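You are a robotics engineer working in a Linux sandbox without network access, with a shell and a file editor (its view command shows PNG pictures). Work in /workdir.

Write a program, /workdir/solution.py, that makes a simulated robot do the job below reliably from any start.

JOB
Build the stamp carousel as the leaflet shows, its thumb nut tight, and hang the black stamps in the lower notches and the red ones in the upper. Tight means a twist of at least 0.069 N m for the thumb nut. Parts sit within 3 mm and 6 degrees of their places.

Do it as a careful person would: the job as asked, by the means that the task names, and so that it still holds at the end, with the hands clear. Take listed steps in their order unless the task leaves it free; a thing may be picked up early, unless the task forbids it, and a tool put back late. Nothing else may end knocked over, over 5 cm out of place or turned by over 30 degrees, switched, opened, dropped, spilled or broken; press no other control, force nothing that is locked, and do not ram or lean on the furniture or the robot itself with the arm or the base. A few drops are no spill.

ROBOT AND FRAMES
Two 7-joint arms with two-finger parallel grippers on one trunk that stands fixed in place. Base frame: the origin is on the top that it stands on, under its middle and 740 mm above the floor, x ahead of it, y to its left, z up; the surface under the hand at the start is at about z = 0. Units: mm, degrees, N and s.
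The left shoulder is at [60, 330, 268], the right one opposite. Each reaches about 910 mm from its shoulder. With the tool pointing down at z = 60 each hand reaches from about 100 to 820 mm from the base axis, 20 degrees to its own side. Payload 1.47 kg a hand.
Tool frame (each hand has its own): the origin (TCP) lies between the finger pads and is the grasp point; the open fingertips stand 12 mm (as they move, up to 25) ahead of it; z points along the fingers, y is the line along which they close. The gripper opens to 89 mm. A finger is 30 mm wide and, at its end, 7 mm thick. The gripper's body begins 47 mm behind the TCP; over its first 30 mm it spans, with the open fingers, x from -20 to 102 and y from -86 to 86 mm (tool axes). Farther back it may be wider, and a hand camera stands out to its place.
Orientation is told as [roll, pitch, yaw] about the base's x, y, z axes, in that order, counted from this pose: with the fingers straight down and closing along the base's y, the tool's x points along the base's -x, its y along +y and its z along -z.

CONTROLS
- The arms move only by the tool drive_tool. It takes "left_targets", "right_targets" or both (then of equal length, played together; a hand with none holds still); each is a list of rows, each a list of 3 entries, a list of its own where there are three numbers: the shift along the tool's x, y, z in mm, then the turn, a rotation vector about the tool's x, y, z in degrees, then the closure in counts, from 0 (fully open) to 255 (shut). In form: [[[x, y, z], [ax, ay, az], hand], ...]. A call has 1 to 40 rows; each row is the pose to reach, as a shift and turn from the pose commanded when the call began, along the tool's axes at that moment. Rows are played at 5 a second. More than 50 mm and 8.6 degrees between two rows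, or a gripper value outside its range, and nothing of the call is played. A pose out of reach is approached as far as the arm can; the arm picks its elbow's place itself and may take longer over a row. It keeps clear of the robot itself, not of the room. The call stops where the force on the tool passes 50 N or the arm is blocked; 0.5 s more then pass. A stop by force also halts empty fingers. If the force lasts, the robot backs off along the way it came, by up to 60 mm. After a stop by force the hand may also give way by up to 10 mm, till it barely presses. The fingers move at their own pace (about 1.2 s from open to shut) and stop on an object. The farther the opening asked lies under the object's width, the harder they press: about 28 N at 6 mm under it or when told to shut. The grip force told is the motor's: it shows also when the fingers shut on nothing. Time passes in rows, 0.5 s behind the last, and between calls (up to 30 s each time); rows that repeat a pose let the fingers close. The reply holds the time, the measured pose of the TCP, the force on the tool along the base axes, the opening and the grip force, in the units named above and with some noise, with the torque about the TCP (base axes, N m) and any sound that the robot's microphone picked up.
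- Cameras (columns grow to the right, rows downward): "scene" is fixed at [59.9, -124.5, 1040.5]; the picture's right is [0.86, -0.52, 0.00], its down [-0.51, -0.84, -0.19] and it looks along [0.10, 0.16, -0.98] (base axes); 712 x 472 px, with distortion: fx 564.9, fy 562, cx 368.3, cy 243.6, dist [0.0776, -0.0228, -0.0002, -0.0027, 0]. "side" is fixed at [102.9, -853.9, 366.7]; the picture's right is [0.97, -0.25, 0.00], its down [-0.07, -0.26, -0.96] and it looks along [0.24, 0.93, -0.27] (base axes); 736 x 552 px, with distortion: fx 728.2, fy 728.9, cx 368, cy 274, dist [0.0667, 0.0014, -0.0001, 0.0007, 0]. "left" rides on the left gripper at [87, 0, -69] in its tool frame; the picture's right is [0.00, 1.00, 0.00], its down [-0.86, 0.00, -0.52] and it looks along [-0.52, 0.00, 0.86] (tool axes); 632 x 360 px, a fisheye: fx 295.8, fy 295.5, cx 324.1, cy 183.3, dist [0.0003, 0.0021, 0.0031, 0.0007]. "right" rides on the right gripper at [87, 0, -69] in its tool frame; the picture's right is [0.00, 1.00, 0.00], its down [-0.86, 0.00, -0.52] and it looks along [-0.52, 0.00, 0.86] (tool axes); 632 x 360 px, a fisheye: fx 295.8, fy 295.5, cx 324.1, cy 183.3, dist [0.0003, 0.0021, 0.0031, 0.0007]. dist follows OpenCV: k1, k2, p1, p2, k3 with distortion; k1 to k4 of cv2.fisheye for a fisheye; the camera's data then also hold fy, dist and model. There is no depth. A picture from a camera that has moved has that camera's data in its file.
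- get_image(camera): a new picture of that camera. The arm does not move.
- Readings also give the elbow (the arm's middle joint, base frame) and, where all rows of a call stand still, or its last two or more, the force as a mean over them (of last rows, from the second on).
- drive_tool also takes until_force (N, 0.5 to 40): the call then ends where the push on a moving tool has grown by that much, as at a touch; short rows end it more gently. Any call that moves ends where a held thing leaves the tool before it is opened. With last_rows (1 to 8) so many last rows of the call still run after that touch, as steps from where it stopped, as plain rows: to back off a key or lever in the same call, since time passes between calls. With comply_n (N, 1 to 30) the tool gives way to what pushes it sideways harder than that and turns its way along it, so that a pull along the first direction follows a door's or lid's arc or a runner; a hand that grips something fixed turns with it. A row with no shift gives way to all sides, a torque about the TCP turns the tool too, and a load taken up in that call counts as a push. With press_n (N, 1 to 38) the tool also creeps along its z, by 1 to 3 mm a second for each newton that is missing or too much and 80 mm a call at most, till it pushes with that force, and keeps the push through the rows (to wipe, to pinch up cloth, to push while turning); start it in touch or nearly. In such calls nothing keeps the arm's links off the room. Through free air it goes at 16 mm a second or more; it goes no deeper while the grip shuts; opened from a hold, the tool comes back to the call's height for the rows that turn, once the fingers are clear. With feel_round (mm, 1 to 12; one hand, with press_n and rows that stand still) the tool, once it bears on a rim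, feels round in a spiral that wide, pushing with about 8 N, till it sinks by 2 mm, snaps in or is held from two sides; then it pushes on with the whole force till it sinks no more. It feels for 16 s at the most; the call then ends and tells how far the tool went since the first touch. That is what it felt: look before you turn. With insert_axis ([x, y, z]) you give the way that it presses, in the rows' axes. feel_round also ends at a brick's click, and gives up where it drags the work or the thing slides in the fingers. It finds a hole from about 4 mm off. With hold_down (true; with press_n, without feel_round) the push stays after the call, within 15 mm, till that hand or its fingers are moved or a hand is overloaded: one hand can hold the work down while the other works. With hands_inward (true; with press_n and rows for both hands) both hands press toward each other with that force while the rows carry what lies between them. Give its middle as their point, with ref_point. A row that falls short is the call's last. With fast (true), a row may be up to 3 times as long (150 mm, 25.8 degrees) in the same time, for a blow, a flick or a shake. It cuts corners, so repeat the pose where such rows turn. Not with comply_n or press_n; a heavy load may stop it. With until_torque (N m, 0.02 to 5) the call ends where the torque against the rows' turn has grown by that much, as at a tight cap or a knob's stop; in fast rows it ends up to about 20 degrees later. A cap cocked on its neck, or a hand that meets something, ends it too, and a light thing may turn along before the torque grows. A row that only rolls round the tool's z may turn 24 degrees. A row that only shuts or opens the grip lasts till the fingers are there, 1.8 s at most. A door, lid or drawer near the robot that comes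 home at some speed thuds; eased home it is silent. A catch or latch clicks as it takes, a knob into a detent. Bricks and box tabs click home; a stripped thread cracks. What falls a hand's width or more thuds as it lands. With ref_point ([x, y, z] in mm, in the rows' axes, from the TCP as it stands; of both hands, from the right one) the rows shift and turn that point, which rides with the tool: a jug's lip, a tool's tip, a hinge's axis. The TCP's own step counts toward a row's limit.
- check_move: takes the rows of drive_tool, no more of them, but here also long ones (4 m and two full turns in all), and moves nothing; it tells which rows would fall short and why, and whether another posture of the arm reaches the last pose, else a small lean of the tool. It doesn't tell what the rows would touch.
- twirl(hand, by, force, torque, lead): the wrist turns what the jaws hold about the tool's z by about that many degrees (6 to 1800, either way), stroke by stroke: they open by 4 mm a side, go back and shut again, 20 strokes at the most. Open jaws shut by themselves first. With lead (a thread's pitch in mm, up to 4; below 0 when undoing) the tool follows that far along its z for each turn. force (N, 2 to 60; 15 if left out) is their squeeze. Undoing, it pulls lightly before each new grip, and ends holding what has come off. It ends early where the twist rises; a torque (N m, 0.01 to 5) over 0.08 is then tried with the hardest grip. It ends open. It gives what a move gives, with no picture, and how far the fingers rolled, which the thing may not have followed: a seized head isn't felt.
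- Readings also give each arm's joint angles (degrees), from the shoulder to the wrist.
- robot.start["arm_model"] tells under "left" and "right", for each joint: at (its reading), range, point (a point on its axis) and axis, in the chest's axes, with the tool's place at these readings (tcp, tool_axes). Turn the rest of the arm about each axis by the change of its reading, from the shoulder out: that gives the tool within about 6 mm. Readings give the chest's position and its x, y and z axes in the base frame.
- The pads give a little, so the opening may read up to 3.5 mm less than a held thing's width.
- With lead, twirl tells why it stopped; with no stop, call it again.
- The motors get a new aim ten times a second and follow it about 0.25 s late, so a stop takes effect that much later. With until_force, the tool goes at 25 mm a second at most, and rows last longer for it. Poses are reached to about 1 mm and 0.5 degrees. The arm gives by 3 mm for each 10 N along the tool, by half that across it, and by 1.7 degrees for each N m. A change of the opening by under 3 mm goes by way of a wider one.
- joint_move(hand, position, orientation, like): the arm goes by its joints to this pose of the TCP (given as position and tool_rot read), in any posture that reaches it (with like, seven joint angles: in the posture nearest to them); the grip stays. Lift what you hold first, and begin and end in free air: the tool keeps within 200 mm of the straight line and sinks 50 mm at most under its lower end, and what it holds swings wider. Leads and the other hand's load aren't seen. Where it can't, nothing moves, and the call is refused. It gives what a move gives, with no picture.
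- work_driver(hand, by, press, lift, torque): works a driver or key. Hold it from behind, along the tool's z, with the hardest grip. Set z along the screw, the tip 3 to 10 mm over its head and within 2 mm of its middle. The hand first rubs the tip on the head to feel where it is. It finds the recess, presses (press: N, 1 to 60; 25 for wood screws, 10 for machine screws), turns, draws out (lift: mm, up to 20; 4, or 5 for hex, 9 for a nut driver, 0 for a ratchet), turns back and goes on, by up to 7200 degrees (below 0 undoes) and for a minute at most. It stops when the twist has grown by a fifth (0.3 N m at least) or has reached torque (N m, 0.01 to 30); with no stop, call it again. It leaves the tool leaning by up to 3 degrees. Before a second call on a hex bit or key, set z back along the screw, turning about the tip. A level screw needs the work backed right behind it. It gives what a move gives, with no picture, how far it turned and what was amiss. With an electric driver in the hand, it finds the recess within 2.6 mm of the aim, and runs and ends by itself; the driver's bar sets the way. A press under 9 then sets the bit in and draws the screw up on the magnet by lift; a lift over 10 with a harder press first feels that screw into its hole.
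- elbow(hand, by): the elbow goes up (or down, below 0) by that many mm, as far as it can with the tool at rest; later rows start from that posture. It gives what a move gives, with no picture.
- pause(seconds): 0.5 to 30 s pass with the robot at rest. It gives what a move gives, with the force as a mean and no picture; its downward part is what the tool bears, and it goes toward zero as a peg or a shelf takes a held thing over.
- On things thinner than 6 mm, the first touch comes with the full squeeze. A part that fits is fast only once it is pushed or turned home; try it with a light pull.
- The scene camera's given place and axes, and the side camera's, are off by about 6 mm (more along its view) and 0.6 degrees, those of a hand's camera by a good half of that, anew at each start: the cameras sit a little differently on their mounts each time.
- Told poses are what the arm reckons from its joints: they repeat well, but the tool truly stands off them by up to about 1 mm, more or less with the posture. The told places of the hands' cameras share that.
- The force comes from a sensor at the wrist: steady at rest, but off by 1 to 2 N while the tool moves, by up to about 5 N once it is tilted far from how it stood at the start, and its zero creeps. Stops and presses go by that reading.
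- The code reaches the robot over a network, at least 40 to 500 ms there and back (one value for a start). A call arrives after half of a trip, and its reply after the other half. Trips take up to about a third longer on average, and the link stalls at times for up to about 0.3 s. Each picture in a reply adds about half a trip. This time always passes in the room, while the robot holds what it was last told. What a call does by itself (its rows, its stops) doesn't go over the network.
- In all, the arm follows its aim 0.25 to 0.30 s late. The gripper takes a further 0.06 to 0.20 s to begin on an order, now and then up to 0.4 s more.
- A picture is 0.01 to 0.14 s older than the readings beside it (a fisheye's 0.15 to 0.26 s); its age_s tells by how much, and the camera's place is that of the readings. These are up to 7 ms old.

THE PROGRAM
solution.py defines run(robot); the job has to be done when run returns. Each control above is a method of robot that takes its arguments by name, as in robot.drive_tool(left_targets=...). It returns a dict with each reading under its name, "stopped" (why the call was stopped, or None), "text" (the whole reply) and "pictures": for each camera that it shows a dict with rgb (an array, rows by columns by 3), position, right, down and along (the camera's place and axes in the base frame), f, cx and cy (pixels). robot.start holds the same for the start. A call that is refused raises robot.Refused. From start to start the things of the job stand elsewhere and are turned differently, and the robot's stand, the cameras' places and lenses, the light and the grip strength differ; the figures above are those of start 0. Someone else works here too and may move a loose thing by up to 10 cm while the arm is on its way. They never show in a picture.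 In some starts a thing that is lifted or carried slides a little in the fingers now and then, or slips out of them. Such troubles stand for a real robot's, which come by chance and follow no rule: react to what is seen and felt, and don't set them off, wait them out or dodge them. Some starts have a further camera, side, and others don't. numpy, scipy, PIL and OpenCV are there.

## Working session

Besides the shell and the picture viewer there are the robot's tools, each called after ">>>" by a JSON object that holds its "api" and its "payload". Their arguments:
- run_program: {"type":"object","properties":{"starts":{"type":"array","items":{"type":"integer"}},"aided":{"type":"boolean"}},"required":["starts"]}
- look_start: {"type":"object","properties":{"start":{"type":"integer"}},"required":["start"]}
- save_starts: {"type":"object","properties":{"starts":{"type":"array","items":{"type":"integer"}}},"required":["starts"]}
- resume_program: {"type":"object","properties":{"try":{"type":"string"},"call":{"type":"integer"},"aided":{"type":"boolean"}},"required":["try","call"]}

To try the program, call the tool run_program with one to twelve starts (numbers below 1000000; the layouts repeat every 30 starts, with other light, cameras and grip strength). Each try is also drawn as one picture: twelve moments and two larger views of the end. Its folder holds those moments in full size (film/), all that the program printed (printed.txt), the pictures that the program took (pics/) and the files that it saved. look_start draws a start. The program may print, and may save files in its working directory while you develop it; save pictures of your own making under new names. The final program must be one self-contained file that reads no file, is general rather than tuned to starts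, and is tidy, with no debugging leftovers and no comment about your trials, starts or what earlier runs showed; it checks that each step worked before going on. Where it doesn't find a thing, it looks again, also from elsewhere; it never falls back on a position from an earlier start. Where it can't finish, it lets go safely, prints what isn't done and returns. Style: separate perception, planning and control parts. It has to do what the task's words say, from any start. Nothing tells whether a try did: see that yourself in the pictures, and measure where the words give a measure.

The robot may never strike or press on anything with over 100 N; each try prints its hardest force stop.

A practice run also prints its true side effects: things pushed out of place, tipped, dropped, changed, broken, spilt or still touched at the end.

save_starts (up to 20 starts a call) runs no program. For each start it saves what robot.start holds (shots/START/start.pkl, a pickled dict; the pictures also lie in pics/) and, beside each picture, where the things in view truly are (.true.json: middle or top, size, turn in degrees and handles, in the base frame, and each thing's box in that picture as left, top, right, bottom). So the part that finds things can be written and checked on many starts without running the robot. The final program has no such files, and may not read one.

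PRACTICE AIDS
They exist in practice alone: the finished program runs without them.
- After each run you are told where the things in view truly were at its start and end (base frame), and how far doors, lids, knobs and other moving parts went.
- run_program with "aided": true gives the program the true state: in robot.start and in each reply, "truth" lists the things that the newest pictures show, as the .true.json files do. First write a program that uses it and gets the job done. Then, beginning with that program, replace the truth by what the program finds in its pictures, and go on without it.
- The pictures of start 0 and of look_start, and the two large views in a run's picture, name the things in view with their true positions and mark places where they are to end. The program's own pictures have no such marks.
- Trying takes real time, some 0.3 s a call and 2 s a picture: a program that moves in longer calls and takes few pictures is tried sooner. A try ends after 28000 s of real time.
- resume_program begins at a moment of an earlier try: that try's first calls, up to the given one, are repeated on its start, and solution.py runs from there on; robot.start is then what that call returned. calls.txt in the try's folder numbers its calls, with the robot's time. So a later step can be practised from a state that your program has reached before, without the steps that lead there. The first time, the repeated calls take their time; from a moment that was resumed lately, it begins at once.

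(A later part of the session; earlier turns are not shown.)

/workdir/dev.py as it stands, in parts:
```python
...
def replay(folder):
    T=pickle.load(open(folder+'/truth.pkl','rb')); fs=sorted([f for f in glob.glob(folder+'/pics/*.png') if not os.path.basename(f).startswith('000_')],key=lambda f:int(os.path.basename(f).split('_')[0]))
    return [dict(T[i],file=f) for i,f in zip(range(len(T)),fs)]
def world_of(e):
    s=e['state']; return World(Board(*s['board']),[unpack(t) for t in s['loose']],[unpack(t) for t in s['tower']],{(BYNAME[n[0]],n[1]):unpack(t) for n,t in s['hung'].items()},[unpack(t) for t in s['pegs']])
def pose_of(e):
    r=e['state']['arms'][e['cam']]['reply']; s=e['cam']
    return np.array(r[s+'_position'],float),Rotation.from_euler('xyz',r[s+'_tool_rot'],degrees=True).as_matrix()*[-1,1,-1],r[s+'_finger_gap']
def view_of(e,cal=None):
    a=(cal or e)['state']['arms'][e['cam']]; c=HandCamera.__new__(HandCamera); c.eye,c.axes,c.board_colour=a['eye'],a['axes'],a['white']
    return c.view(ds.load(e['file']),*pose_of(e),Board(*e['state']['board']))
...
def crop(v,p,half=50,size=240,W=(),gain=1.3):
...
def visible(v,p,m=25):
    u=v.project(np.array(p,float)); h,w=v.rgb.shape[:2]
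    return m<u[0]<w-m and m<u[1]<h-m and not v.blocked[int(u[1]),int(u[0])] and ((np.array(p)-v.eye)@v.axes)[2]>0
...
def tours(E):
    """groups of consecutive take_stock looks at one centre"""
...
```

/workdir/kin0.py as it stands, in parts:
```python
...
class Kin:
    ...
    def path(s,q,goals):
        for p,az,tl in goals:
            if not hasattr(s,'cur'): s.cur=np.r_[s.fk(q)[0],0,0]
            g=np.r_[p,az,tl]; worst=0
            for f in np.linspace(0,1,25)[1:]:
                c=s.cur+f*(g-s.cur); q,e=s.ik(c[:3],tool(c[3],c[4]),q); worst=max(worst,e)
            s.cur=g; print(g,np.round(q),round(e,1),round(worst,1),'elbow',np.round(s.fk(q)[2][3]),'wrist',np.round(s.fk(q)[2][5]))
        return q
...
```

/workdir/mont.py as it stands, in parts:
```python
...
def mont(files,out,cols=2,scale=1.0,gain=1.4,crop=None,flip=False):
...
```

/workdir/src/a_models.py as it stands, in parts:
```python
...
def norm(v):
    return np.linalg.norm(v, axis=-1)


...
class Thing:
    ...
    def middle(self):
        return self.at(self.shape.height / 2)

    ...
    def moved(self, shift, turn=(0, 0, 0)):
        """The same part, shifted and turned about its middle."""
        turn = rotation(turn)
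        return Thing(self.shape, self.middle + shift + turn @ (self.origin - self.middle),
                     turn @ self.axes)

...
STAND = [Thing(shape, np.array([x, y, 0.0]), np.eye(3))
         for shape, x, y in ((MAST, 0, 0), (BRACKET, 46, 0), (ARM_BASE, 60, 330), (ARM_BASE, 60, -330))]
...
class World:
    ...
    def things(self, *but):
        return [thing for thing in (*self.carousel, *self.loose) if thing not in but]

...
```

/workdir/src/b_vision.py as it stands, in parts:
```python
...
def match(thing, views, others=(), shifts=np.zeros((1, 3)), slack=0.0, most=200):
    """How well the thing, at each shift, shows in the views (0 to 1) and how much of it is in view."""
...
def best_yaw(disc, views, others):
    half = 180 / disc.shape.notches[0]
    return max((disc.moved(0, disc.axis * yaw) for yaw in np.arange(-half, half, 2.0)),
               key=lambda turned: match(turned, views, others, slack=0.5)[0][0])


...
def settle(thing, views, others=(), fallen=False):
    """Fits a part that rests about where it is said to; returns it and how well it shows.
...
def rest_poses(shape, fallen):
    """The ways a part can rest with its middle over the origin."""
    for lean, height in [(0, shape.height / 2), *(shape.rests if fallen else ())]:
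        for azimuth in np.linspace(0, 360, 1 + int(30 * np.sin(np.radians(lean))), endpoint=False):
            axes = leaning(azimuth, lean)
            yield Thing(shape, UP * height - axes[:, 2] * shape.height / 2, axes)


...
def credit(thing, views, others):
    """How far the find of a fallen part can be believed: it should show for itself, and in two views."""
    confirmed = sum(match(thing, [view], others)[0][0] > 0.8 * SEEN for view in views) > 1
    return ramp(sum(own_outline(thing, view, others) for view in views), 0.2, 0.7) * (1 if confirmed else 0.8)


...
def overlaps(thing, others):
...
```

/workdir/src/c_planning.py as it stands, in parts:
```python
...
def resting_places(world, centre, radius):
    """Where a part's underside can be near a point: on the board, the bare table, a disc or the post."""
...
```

View /workdir/tmp/o.png

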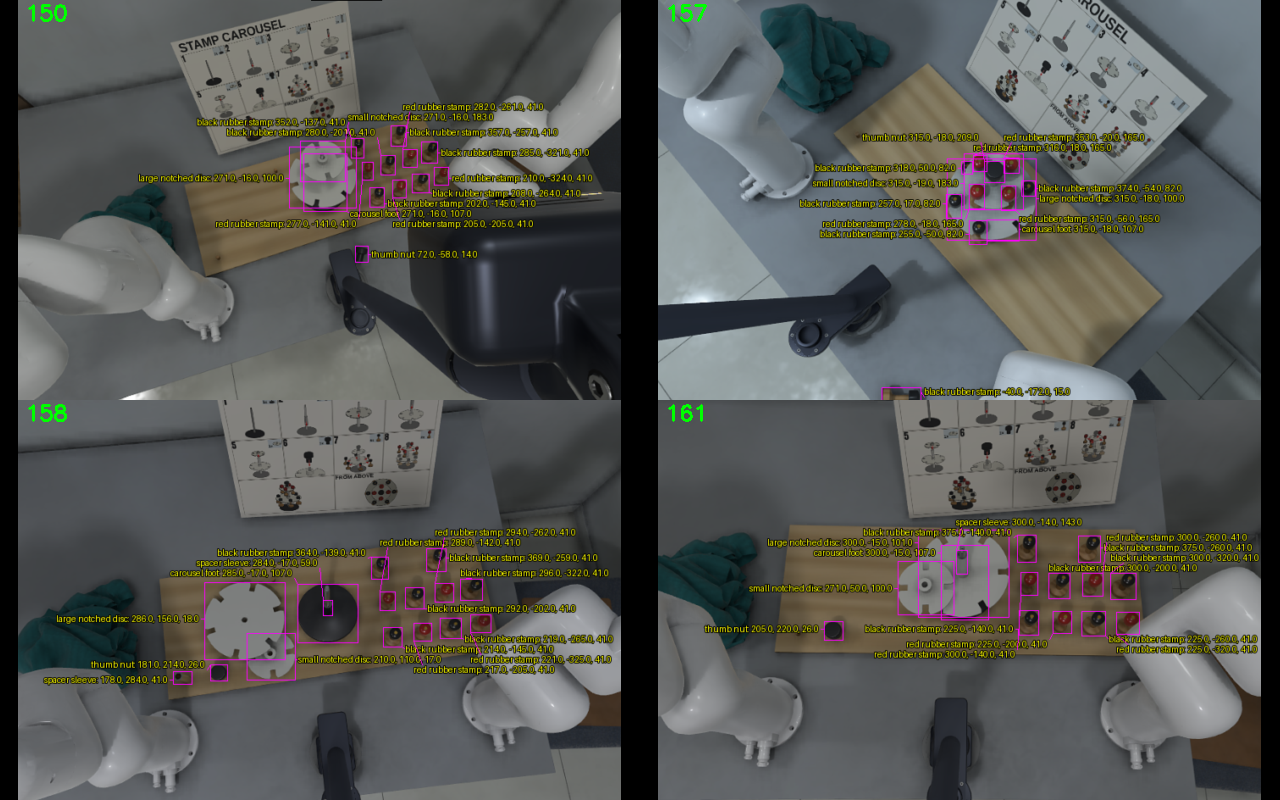

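```bash
cd /workdir && export OMP_NUM_THREADS=1 && cat > tmp/t70.py <<'EOF'
import sys; sys.path.insert(0,"."); from dev import *
r,key=sys.argv[1],sys.argv[2]
E=replay('runs/'+r); ims=[]
tr=[x for e in E for x in e['truth'] or [] if x['name'].startswith(key)][-1]; p=np.array(tr['centre']); print(tr['centre'],tr['tilt'],tr['yaw'])
last=max(i for i,e in enumerate(E) if 'pick' in e['tag'])
for T in tours(E):
    if T[0]<last: continue
    V=[view_of(E[i]) for i in T]; w=world_of(E[T[0]]); vis=[visible(v,p,10) for v in V]
    c=pose_of(E[T[0]])[0]; print(T,c.round(),vis,'dist',norm((c-p)[:2]).round(),end=' ')
    if any(vis):
        sh=[v for k,v in SH.items() if k in tr['name']][0]
        places=resting_places(w,p,20); 
        best=[]
        for pose in rest_poses(sh,True):
            s,_=match(pose.moved(places[0]),V,shifts=places-places[0],slack=1.2,most=20); best.append((s.max(),pose.moved(places[s.argmax()])))
        s,g=max(best,key=lambda b:b[0])
        if sh.notches: g=best_yaw(g,V,w.things())
        t,sc=settle(g,V,w.things(),True); print(f'coarse {s:.2f} fine {sc:.2f} credit {credit(t,V,w.things()):.2f}',t.middle.round(),round(t.lean),'ovl',overlaps(g,w.things()+STAND),overlaps(t,w.things()+STAND),end='')
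        if norm((c-p)[:2])<260: ims+=[crop(v,p,70,210,[t]) for v,x in zip(V,vis) if x]
    print()
mont(ims[:18],'tmp/o.png',6,gain=1)
EOF
python3 tmp/t70.py 033_start150 thumb; cp tmp/o.png tmp/o150.png; python3 tmp/t70.py 033_start161 small; python3 -c "
import cv2,numpy as np
cv2.imwrite('/workdir/tmp/o.png',np.vstack([cv2.imread('/workdir/tmp/o150.png'),cv2.imread('/workdir/tmp/o.png')]))"
```

```text
[72.0, -58.0, 14.0] 71 -151.0
[60, 61, 62] [199. 141. 290.] [np.True_, np.True_, np.False_] dist 236.0 coarse 0.85 fine 0.92 credit 1.00 [ 71. -60.  12.] 73 ovl False False
[63, 64, 65] [ 271. -148.  190.] [np.True_, np.True_, np.True_] dist 219.0 coarse 0.51 fine 0.79 credit 1.00 [ 73. -59.  14.] 72 ovl False False
[66, 67, 68] [ 283. -231.  290.] [np.True_, np.True_, False] dist 273.0 coarse 0.91 fine 0.93 credit 1.00 [ 73. -59.  13.] 70 ovl False False
[69, 70, 71] [272. -11. 290.] [np.True_, np.True_, np.True_] dist 206.0 coarse 0.83 fine 0.93 credit 1.00 [ 71. -59.  12.] 70 ovl False False
[72, 73, 74] [264. 208. 290.] [np.True_, np.True_, np.False_] dist 328.0 coarse 0.91 fine 0.92 credit 1.00 [ 71. -60.  12.] 71 ovl False False
[75, 76, 77] [ 291. -411.  290.] [np.False_, False, False] dist 415.0 
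[78, 79, 80] [ 454. -264.  290.] [np.True_, np.True_, np.True_] dist 434.0 coarse 0.83 fine 0.84 credit 1.00 [ 72. -59.  12.] 69 ovl False False
[81, 82, 83] [443.  -4. 290.] [np.True_, np.True_, np.True_] dist 375.0 coarse 0.29 fine 0.89 credit 0.80 [ 73. -59.  13.] 71 ovl False False
[84] [431. 256. 291.] [False] dist 477.0 
[271.0, 50.0, 100.0] 4 -89.0
[32, 33, 34] [301. -13. 290.] [np.True_, np.True_, np.True_] dist 70.0 coarse 0.71 fine 0.91 credit 1.00 [270.  50.  99.] 4 ovl False True
[35, 36, 37] [299. 116. 189.] [np.True_, np.True_, np.True_] dist 71.0 coarse 0.42 fine 0.35 credit 0.80 [273.  57. 104.] 0 ovl False False
[38, 39] [ 304. -228.  291.] [np.True_, np.True_] dist 280.0 coarse 0.48 fine 0.86 credit 1.00 [271.  48. 101.] 5 ovl False False
[40, 41, 42] [305.  -8. 290.] [np.True_, np.True_, np.True_] dist 67.0 coarse 0.70 fine 0.89 credit 1.00 [270.  50.  99.] 4 ovl False True
[43, 44, 45] [304. 213. 290.] [np.False_, np.True_, np.True_] dist 166.0 coarse 0.74 fine 0.86 credit 1.00 [270.  50.  99.] 5 ovl False True
[46, 47, 48] [304. 392. 291.] [np.False_, np.True_, np.False_] dist 344.0 coarse 0.77 fine 0.73 credit 1.00 [271.  50. 100.] 7 ovl False False
[49, 50, 51] [474.  -7. 290.] [False, np.True_, np.True_] dist 211.0 coarse 0.59 fine 0.88 credit 1.00 [271.  50. 100.] 5 ovl False True
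[52, 53, 54] [134.  -8. 290.] [np.True_, np.False_, np.True_] dist 148.0 coarse 0.68 fine 0.89 credit 1.00 [270.  50.  99.] 4 ovl False True
[55, 56, 57] [474. 252. 290.] [np.True_, False, False] dist 286.0 coarse 0.76 fine 0.90 credit 1.00 [269.  49.  98.] 4 ovl False False
[58, 59] [134. 251. 290.] [np.False_, np.True_] dist 243.0 coarse 0.65 fine 0.52 credit 0.51 [268.  59. 104.] 0 ovl False False
```

View /workdir/tmp/o.png

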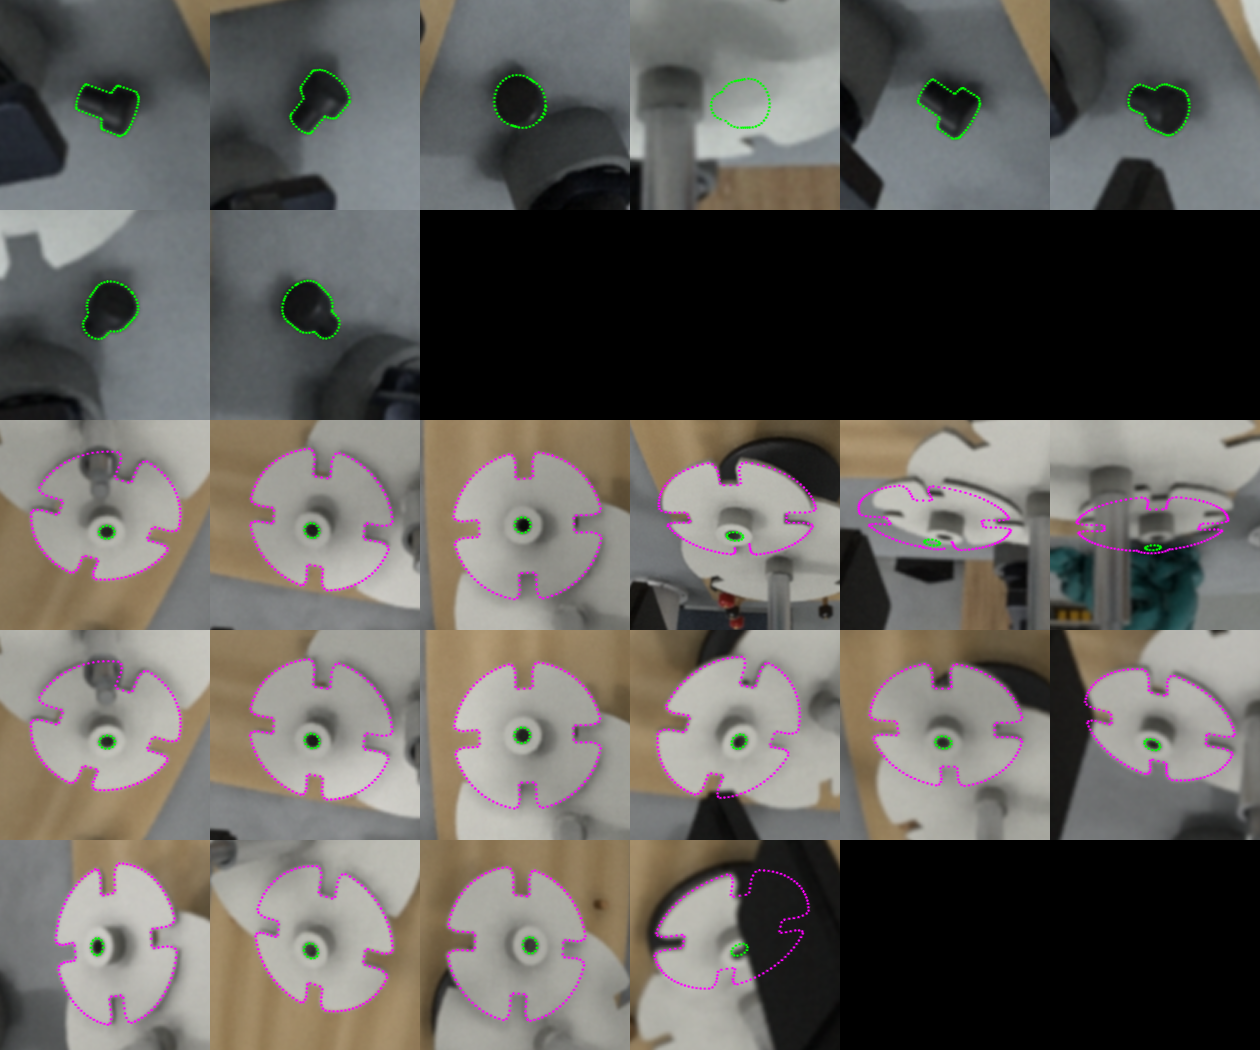

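```bash
cd /workdir && ls && wc -l src/*.py && cat src/e_job.py
```

```text
build.py
cam0.py
dev.py
devwrap.py
ds.py
fit0.py
k1.py
kin0.py
lib0.py
mont.py
pics
runs
shots
solution.py
src
start0
tmp
  416 src/a_models.py
  487 src/b_vision.py
  432 src/c_planning.py
  171 src/d_control.py
  541 src/e_job.py
 2047 total


# ======================================================================================
# The job
# ======================================================================================

SEATED = 0.07   # N m: the twist that shows that the nut has come down on the disc
TIGHT = 0.14    # N m: what it then has to bear, well over the 0.069 that is asked for
MOST_STEPS, MOST_SETBACKS = 70, 16


class CannotFinish(Exception):
    """Trying again would not help."""


class Job:
    """Does the first step that is still open, and after a setback looks at the table anew."""

    def __init__(self, robot):
        self.robot, self.world, self.arm, self.overview = robot, None, None, None
        self.arms = {side: Arm(robot, side) for side in SIGNS}
        self.unsurveyed, self.lost, self.pushed = ['right', 'left'], set(), []
        self.tight = self.measured = self.inspected = False

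    def run(self):
        setbacks, trouble = 0, None
        for _ in range(MOST_STEPS):
            step = self.recover if trouble else self.next_step()
            if step is None:
                return
            try:
                step()
                trouble = None
            except Setback as setback:
                setbacks, trouble = setbacks + 1, setback
                print(f'Setback: {setback}.')
                if setbacks > MOST_SETBACKS:
                    break
        raise CannotFinish('too much went wrong')

    def next_step(self):
        if self.world is None:
            return self.begin
        if self.unsurveyed:
            return self.survey
        if len(self.world.tower) <= len(STACK):
            return self.stack
        if not self.tight:
            return self.tighten
        if self.notches_to_fill():
            return self.hang
        if not self.inspected:
            return self.inspect
        return self.push_home if self.notches_to_mend() else None

    def obtainable(self, shape):
        """Whether a part of that shape can still be taken, or is worth looking for."""
        return self.world.at_hand(shape) or self.world.missing(shape) and shape not in self.lost

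    def notches_to_fill(self):
        world = self.world
        return [notch for notch in world.notches if notch not in world.hung and self.obtainable(STAMPS_OF[notch[0]])
                and not any(map(world.hopeless, in_the_way(world, notch)))]

    def notches_to_mend(self):
        return [notch for notch in self.world.hung if askew(self.world, notch) and self.pushed.count(notch) < 2]

    def not_done(self):
        world = self.world
        if world is None or not world.tower:
            return ['nothing is built']
        things = [f'the {shape.name} is not on the post' for shape in STACK[len(world.tower) - 1:]]
        things += [] if self.tight else ['the thumb nut is not tight']
        for stamp in STAMPS_OF.values():
            count = PARTS[stamp] - sum(t.shape is stamp and not askew(world, n) for n, t in world.hung.items())
            things += [f'{count} {stamp.name}(s) not hung'] if count else []
        return things

    # ---- Getting about

    def rise(self):
        """Lifts the hand over everything; where one way is barred, it goes back and takes the next."""
        arm = self.arm
        if not arm.low:
            return
        for way in filter(arm.reaches, ways_up(self.world, arm.trail, arm.gap, arm.held, arm.chain.points[0])):
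            try:
                return arm.move(*way)
            except Blocked:
                continue
        raise Setback(f'the {arm.side} hand found no way up')

    def follow(self, poses):
        for pose in poses:
            if not self.arm.hop(pose):
                raise Setback(f'the {self.arm.side} arm found no way')

    def park(self):
        self.rise()
        self.follow(WAY_OUT[self.arm.side])
        self.arm = None

    def use(self, side):
        """Brings that arm to the board, with the other one out of its way."""
        if self.arm is not self.arms[side]:
            if self.arm is not None:
                self.park()
            self.arm = self.arms[side]
            self.follow(WAY_OUT[side][-2::-1])
        return self.arm

    def travel(self, goal, then=()):
        """Goes to the goal by a clear route from which the poses in then are in reach, if there is one."""
        arm = self.arm
        for route in itertools.islice(routes(self.world, arm.pose, goal, arm.gap, arm.held), 8):
            if arm.reaches([*route, *then]):
                arm.move(*route, step=40 if arm.held is None else 16)
                return True
        return False

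    # ---- Looking

    def look(self):
        return self.arm.look(self.world.board)

    def looks(self, poses):
        """Views from those of the poses that the hand can get to."""
        self.rise()
        self.arm.set_opening(89)
        views = []
        for pose in poses:
            high = at_height(pose, SAFE_HEIGHT)
            if (views or self.arm.hop(high)) and self.travel(pose, [high]):
                views.append(self.look())
        return views

    def begin(self):
        """Clears the view and finds the board: from above, else with a hand camera."""
        for side in ('right', 'left'):
            self.arm = self.arms[side]
            self.arm.move(at_height(self.arm.pose, max(self.arm.position[2], SAFE_HEIGHT)))
            self.park()
        self.overview = View(self.robot.get_image(camera='scene')['pictures']['scene'])
        for x, azimuth in itertools.product((300, 450), (-180, -20)):
            if find_board(self.overview) is None and self.use('right').hop(np.array([x, 0, 450, azimuth, -10.0])):
                self.overview = self.arm.look(None)
        self.world = World(find_board(self.overview))
        if self.world.board is None:
            raise CannotFinish('the board is not to be seen')

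    def survey(self):
        """Finds the parts on a hand's half of the board, and measures on them how its camera sits."""
        world, side = self.world, self.unsurveyed[0]
        camera, centre = self.use(side).camera, world.board.place(SIGNS[side] * 170)
        places = places_near(centre, 230) + UP * BOARD_TOP
        places = places[world.board.beyond(places) < 15]
        views = self.looks(poses_above(centre, side))
        bold = [shape for shape in PARTS if shape not in (NUT, SLEEVE)]
        for view in views:
            seen = World(world.board)
            find_missing(seen, [view], places, bold, SEEN)
            if seen.tower and seen.loose:
                break
        else:
            raise Setback('the parts are not to be seen')
        camera.calibrate(seen.things(), views, (10, 6, 3, 2))
        find_missing(world, views, places, bold, SEEN)
        views += self.looks(close_poses(world.board, side)) if world.tower else []
        near = [thing for thing in world.things() if norm(thing.origin - centre) < 230]
        camera.calibrate(near, views, (8, 5, 3, 2, 2))
        find_missing(world, views, places, PARTS, SURE)
        world.pegs += [Thing(PEG, thing.origin, thing.axes) for thing in world.loose if thing.shape is SLEEVE]
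        if not world.tower:
            raise Setback('the foot is not to be seen')
        align_board(world, self.overview)
        self.unsurveyed.pop(0)

    def measure_carousel(self):
        """Finds where the post stands now, from opposite sides; returns the views."""
        world, sign = self.world, SIGNS[self.arm.side]
        views = self.looks([np.r_[world.post[:2], 285, sign * azimuth, -5] for azimuth in (100, 250)])
        if not fit_carousel(world, views):
            finds = search(world.landmark.shape, views, places_near(world.post, 130) + UP * world.landmark.origin[2])
            if not finds:
                raise Setback('the carousel is not to be seen')
            world.move_carousel(finds[0][0])
        if not world.hung:
            fit_upper_disc(world, views)
        self.measured = True
        return views

    def take_stock(self, near):
        """Checks the parts round a point, and looks farther afield for those that are missing."""
        world, side, finds = self.world, self.arm.side, []
        self.measured = False
        tours = [(centre, poses_above(centre, side)) for centre in [near, *stations(world.board)]]
        tours.insert(1, (world.post, poses_round_carousel(world.post, side)))
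        for centre, poses in tours:
            views = self.looks(poses)
            if not views:
                continue
            check_loose(world, views, centre, 170)
            if norm((centre - world.post)[:2]) < 170:
                self.check_carousel(views)
            finds += find_missing(world, views, resting_places(world, centre, 170), PARTS, SURE, fallen=True)
            if centre is world.post and self.wants(SLEEVE) and self.sleeve_on_post():
                world.tower.append(world.next_seat())
            if not any(world.missing(shape) for shape in PARTS if shape not in self.lost):
                return
        adopt(world, finds, SEEN)
        self.lost = {shape for shape in PARTS if world.missing(shape)}

    def wants(self, shape):
        """Whether that shape comes next on the post and one of its kind is unaccounted for."""
        world = self.world
        return len(world.tower) <= len(STACK) and world.next_seat().shape is shape and world.missing(shape) > 0

    def check_carousel(self, views):
        world = self.world
        fit_carousel(world, views, 2)
        if self.tight:
            check_notches(world, views)
        elif any(self.wants(shape) for shape in (LARGE_DISC, SMALL_DISC, NUT)):
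            world.tower += filter(None, [part_on_post(world, views)])

    def sleeve_on_post(self):
        """A bright sleeve hardly shows on the bright post, so the fingers feel for it."""
        seat, arm = self.world.next_seat(), self.arm
        grasp = self.choose(seat, mounting_grasps(seat))
        if grasp is None:
            return False
        pose = grasp.pose(seat)
        if not self.travel(backed_off(pose, 60), [pose]) or arm.touch(pose, 5):
            raise Setback('the fingers could not get to the post')
        arm.set_opening(GRIPS[SLEEVE].width - 7)
        there = arm.grips(seat)
        self.release(GRIPS[SLEEVE].opening)
        return there

    def confirm(self, thing, views):
        """Checks in the newest view that the part is still there, and refits it to all of them."""
        others = self.world.things(thing)
        if in_view(thing, views[-1:], others):
            fitted, score = settle(thing, views[-1:], others)
            better = score > match(thing, views[-1:], others)[0][0] + 0.1
            if score < GONE or better and norm(fitted.middle - thing.middle) > 6:
                raise Setback(f'the {thing.shape.name} is not where it was')
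            thing.become(settle(fitted if better else thing, views, others)[0])

    def sight_load(self):
        """Measures how far the held part has slid and turned."""
        arm = self.arm
        if arm.held.shape is not SLEEVE:
            load, score = fit_along(arm.load, [self.look()], self.world.things(), range(-3, 14), 0.3)
            if score < 0.7 * SEEN:
                raise Setback(f'the {load.shape.name} does not sit right in the fingers')
            arm.held = load.within(arm.position, arm.axes)

    # ---- Taking and leaving

    def loose_part(self, shape):
        """The part of that shape to take next: an upright one, near the post. If none is known, looks for one."""
        world = self.world
        if not world.at_hand(shape):
            self.take_stock(self.arm.position)
            return None
        return min(world.at_hand(shape), key=lambda thing: (thing.lean > UPRIGHT, norm(thing.origin - world.post)))

    def choose(self, thing, grasps):
        """Brings the open hand over the part, for the first grasp that is clear and in reach."""
        arm, near, failed = self.arm, False, []
        self.rise()
        for grasp in clear_grasps(self.world, thing, (g for g in grasps if (g.azimuth, g.tilt) not in failed)):
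            path = grasp.approach(thing)
            high = at_height(path[0], max(SAFE_HEIGHT, path[0][2]))
            near = near or arm.hop(high)
            if near and arm.reaches([high, *path]):
                arm.set_opening(grasp.opening)
                arm.move(high)
                return grasp
            failed.append((grasp.azimuth, grasp.tilt))
            if len(failed) > (30 if near else 5):
                break
        return None

    def pick(self, thing, grasps):
        """Takes and lifts the part, looking on the way down; False if no grasp will do."""
        arm, views = self.arm, []
        grasp = self.choose(thing, grasps)
        if grasp is None:
            return False
        self.world.letdowns.append((thing.moved(0), grasp))
        for stage in range(len(grasp.way) + 2):
            pose = grasp.approach(thing)[stage]
            if stage < 2:
                arm.move(pose)
            elif arm.touch(pose, 5) and norm(arm.position - pose[:3]) > 4:
                raise Setback(f'something is in the way of the {thing.shape.name}')
            if stage == 0 or thing.shape is not SLEEVE:
                views.append(self.look())
                self.confirm(thing, views)
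        arm.touch(at_height(grasp.pose(thing), arm.position[2]), 5)
        arm.grasp(thing, grasp)
        self.world.loose.remove(thing)
        self.world.letdowns.pop()
        arm.move(*(shifted(arm.pose, shift) for shift in grasp.way), step=15)
        return True

    def fetch(self, thing):
        """Takes the part as it is held for mounting; where that won't do, sets it up handily instead."""
        if self.pick(thing, mounting_grasps(thing)):
            return True
        self.rearrange(thing)
        return False

    def rearrange(self, thing):
        """Sets the part on a free spot, upright if that can be; if it is hemmed in, a neighbour instead."""
        world, sides = self.world, sorted(SIGNS, key=lambda side: side != self.arm.side)
        for part, grasps, side in itertools.product(neighbours(world, thing), (moving_grasps, makeshift_grasps), sides):
            if any(clear_grasps(world, part, grasps(part, side))):
                self.use(side)
                if self.pick(part, grasps(part, side)):
                    return self.set_down()
        print(f'Neither hand can take the {thing.shape.name} as it seems to lie.')
        world.letdowns.append((thing.moved(0), None))
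        self.take_stock(thing.middle)

    def set_down(self):
        """Sets the held part on a free spot, and looks how it rests there."""
        arm = self.arm
        for pose in itertools.islice(resting_poses(self.world, arm.held, arm.side, arm.pose, arm.gap, arm.makeshift), 30):
            if self.travel(raised(pose, 40), [pose]):
                break
        else:
            self.rise()
            raise Setback(f'there is no way to a free spot with the {arm.held.shape.name}')
        arm.touch(raised(pose, -10), 3)
        self.world.put_down.append(arm.load)
        arm.set_opening(opening_round(arm.gap))
        self.take_stock(self.world.put_down[-1].middle)

    def release(self, opening):
        self.arm.set_opening(opening)
        self.arm.move(backed_off(self.arm.pose, 55), step=20)

    def recover(self):
        """Frees the hand, and looks anew where it was at work."""
        arm = self.arm
        if arm is None or self.world is None:
            return
        arm.rest()
        if arm.held is not None:
            arm.move(shifted(arm.pose, drawn_out(self.world, arm.load)), step=10)
            return self.set_down()
        arm.set_opening(max(arm.opening, min(arm.gap + 12, 89), RELEASE_GAP))
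        if not self.unsurveyed:
            self.take_stock(arm.position)

    # ---- Building

    def stack(self):
        """Puts the next part on the post."""
        world, shape = self.world, self.world.next_seat().shape
        if not self.obtainable(shape):
            raise CannotFinish(f'the {shape.name} is lost or cannot be taken')
        arm = self.use(GRIPS[shape].side)
        thing = self.loose_part(shape)
        if thing is None:
            return
        self.measure_carousel()
        if not self.fetch(thing):
            return
        seat, yaw = world.next_seat().origin, notch_yaw(world)
        for pose in itertools.islice(poses_on_post(world, arm.held, yaw), 10):
            if self.travel(over_post(pose, seat, shape), [pose]):
                break
        else:
            raise Setback(f'there is no way to the post with the {shape.name}')
        self.sight_load()
        for _ in range(2):
            pose = upright_pose(arm.held, seat, arm.pose[3] + turn_to(arm.load, yaw))
            arm.move(at_height(pose, arm.position[2] + 2))
            self.lower_onto_post(pose, seat[2])
            seat = np.r_[arm.load.origin[:2], seat[2]]
            if abs(turn_to(arm.load, yaw)) < 1.5:
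                break
        self.release(GRIPS[shape].opening)
        thing = world.next_seat() if shape is SLEEVE else part_on_post(world, [self.look()])
        if thing is None:
            raise Setback(f'the {shape.name} does not show on the post')
        world.tower.append(thing)

    def lower_onto_post(self, pose, level):
        """Lowers the held part till it sits; where it catches on the post, feels for its bore."""
        arm, shape, aim = self.arm, self.arm.held.shape, pose
        allowed = {SLEEVE: GRIPS[SLEEVE].sag + 5, NUT: 12}.get(shape, 4)
        for radius in (2.5, 2.5, 4, 4, None):
            if not arm.touch(raised(aim, -6), 4):
                raise Setback(f'the {shape.name} found nothing to sit on')
            self.sight_load()
            if arm.load.origin[2] - level < allowed:
                return
            if radius:
                caught = arm.position[2]
                arm.feel_for_hole(radius)
                sank = caught - arm.position[2] > 1.5
                aim = np.r_[arm.position[:2], pose[2:]] if sank else pose
                if not sank:
                    arm.move(raised(arm.pose, 3), at_height(pose, caught + 3), step=5)
        raise Setback(f'the {shape.name} does not go onto the post')

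    def tighten(self):
        """Screws the nut down, tries its twist at rest and checks that it sits on the disc."""
        world, arm = self.world, self.use('right')
        nut, seat = world.tower[-1], world.tower[-2].at(SMALL_DISC.height)
        self.sight_nut(self.measure_carousel())
        grasp = self.choose(nut, map(GRIPS[NUT].grasp, (-110, -80, -140)))
        if grasp is None:
            raise Setback('the thumb nut is out of reach')
        arm.move(raised(grasp.pose(nut), 40))
        seated = False
        for _ in range(8):
            self.sight_nut([self.look()])
            if arm.touch(grasp.pose(nut), 5):
                raise Setback('something is in the way of the thumb nut')
            if seated:
                arm.grasp(nut, grasp)
                self.tight, seated = arm.twist(TIGHT), False
            else:
                seated = arm.twirl(1440, SEATED)
            arm.set_opening(GRIPS[NUT].opening)
            if self.tight:
                break
            arm.move(grasp.pose(nut))
        self.release(GRIPS[NUT].opening)
        self.sight_nut(self.measure_carousel())
        if not self.tight or nut.origin[2] - seat[2] > 2.5:
            self.tight = False
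            raise Setback('the thumb nut is not home')

    def sight_nut(self, views):
        world = self.world
        nut = world.tower.pop()
        found = part_on_post(world, views)
        if found is None:
            raise Setback('the thumb nut does not show on the post')
        nut.origin = np.r_[world.post[:2], found.origin[2]]
        world.tower.append(nut)

    # ---- Hanging

    def hang(self):
        """Hangs a stamp, the black ones first; what stands in front of the notch is taken or moved first."""
        world, arm = self.world, self.use('right')
        if not self.measured:
            return self.measure_carousel()
        notch = min(self.notches_to_fill(), key=lambda n: (n[0] is SMALL_DISC, len(in_the_way(world, n))))
        shape, blocking = STAMPS_OF[notch[0]], in_the_way(world, notch)
        self.inspected = False
        if len(blocking) > 1 or blocking and blocking[0].shape is not shape:
            return self.rearrange(blocking[0])
        stamp = blocking[0] if blocking else self.loose_part(shape)
        if stamp is None or not self.fetch(stamp):
            return
        for entry, home in poses_at_notch(world, arm.held, notch, arm.pose[3]):
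            if self.travel(entry, [home]):
                break
        else:
            raise Setback('there is no way to the notch')
        self.sight_load()
        arm.move(upright_pose(arm.held, entry_of(world.seat_in(notch)), arm.pose[3]))
        self.slide_home(notch)

    def slide_home(self, notch):
        """Slides the held stamp to the notch's end, lowers its knob onto the disc and checks it there."""
        world, arm = self.world, self.arm
        seat, start = world.seat_in(notch), arm.pose
        home = at_height(upright_pose(arm.held, seat.origin, start[3]), start[2])
        for aside in (0, 1.2, -1.2):
            aim = shifted(home, seat.axes[:, 1] * aside)
            if not arm.touch(aim, 2.5) or seat.local(arm.load.origin)[0] < 1.5:
                break
            arm.move(shifted(arm.pose, seat.axes[:, 0] * 2))
            self.measured = False
        if seat.local(arm.load.origin)[0] > 6 or not arm.touch(raised(arm.pose, -ENTRY_UP - 4), 2.5):
            arm.move(at_height(arm.pose, start[2]), step=5)
            raise Setback(f'the {seat.shape.name} does not go into its notch')
        world.hung[notch] = arm.load
        self.release(RELEASE_GAP)
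        stamp = stamp_in(world, notch, [self.look()])
        if stamp is None:
            raise Setback(f'the {seat.shape.name} does not show in its notch')
        world.hung[notch] = stamp

    def push_home(self):
        """Takes a stamp that hangs short of its notch's end, and slides it in."""
        world, arm, notch = self.world, self.use('right'), self.notches_to_mend()[0]
        stamp = world.hung[notch]
        self.pushed.append(notch)
        self.inspected = False
        facing = azimuths('right', -135, world.seat_in(notch).yaw + 180, 360)
        grasp = self.choose(stamp, map(GRIPS[stamp.shape].grasp, facing))
        if grasp is None:
            return
        arm.move(grasp.approach(stamp)[1])
        self.confirm(stamp, [self.look()])
        if arm.touch(grasp.pose(stamp), 5):
            raise Setback(f'something is in the way of the {stamp.shape.name}')
        arm.grasp(world.hung.pop(notch), grasp)
        arm.move(raised(arm.pose, 4))
        self.slide_home(notch)

    def inspect(self):
        """Looks at the finished carousel from above and from three sides."""
        self.use('right')
        views = self.measure_carousel() + self.looks(poses_round_carousel(self.world.post, 'right'))
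        fit_carousel(self.world, views)
        check_notches(self.world, views)
        self.inspected = True

    def leave(self):
        """Lets go of what is still held, as low as it can, and takes the hand away."""
        try:
            if self.arm is not None and self.arm.held is not None:
                self.arm.touch(at_height(self.arm.pose, BOARD_TOP), 3)
                self.release(opening_round(self.arm.gap))
            if self.arm is not None:
                self.park()
        except Setback as setback:
            print(f'Setback: {setback}.')


def run(robot):
    job = Job(robot)
    try:
        job.run()
    except CannotFinish as reason:
        print(f'Stopping: {reason}.')
    job.leave()
    left = job.not_done()
    print('Not done: ' + '; '.join(left) + '.' if left else 'The carousel is built and all ten stamps hang.')
```

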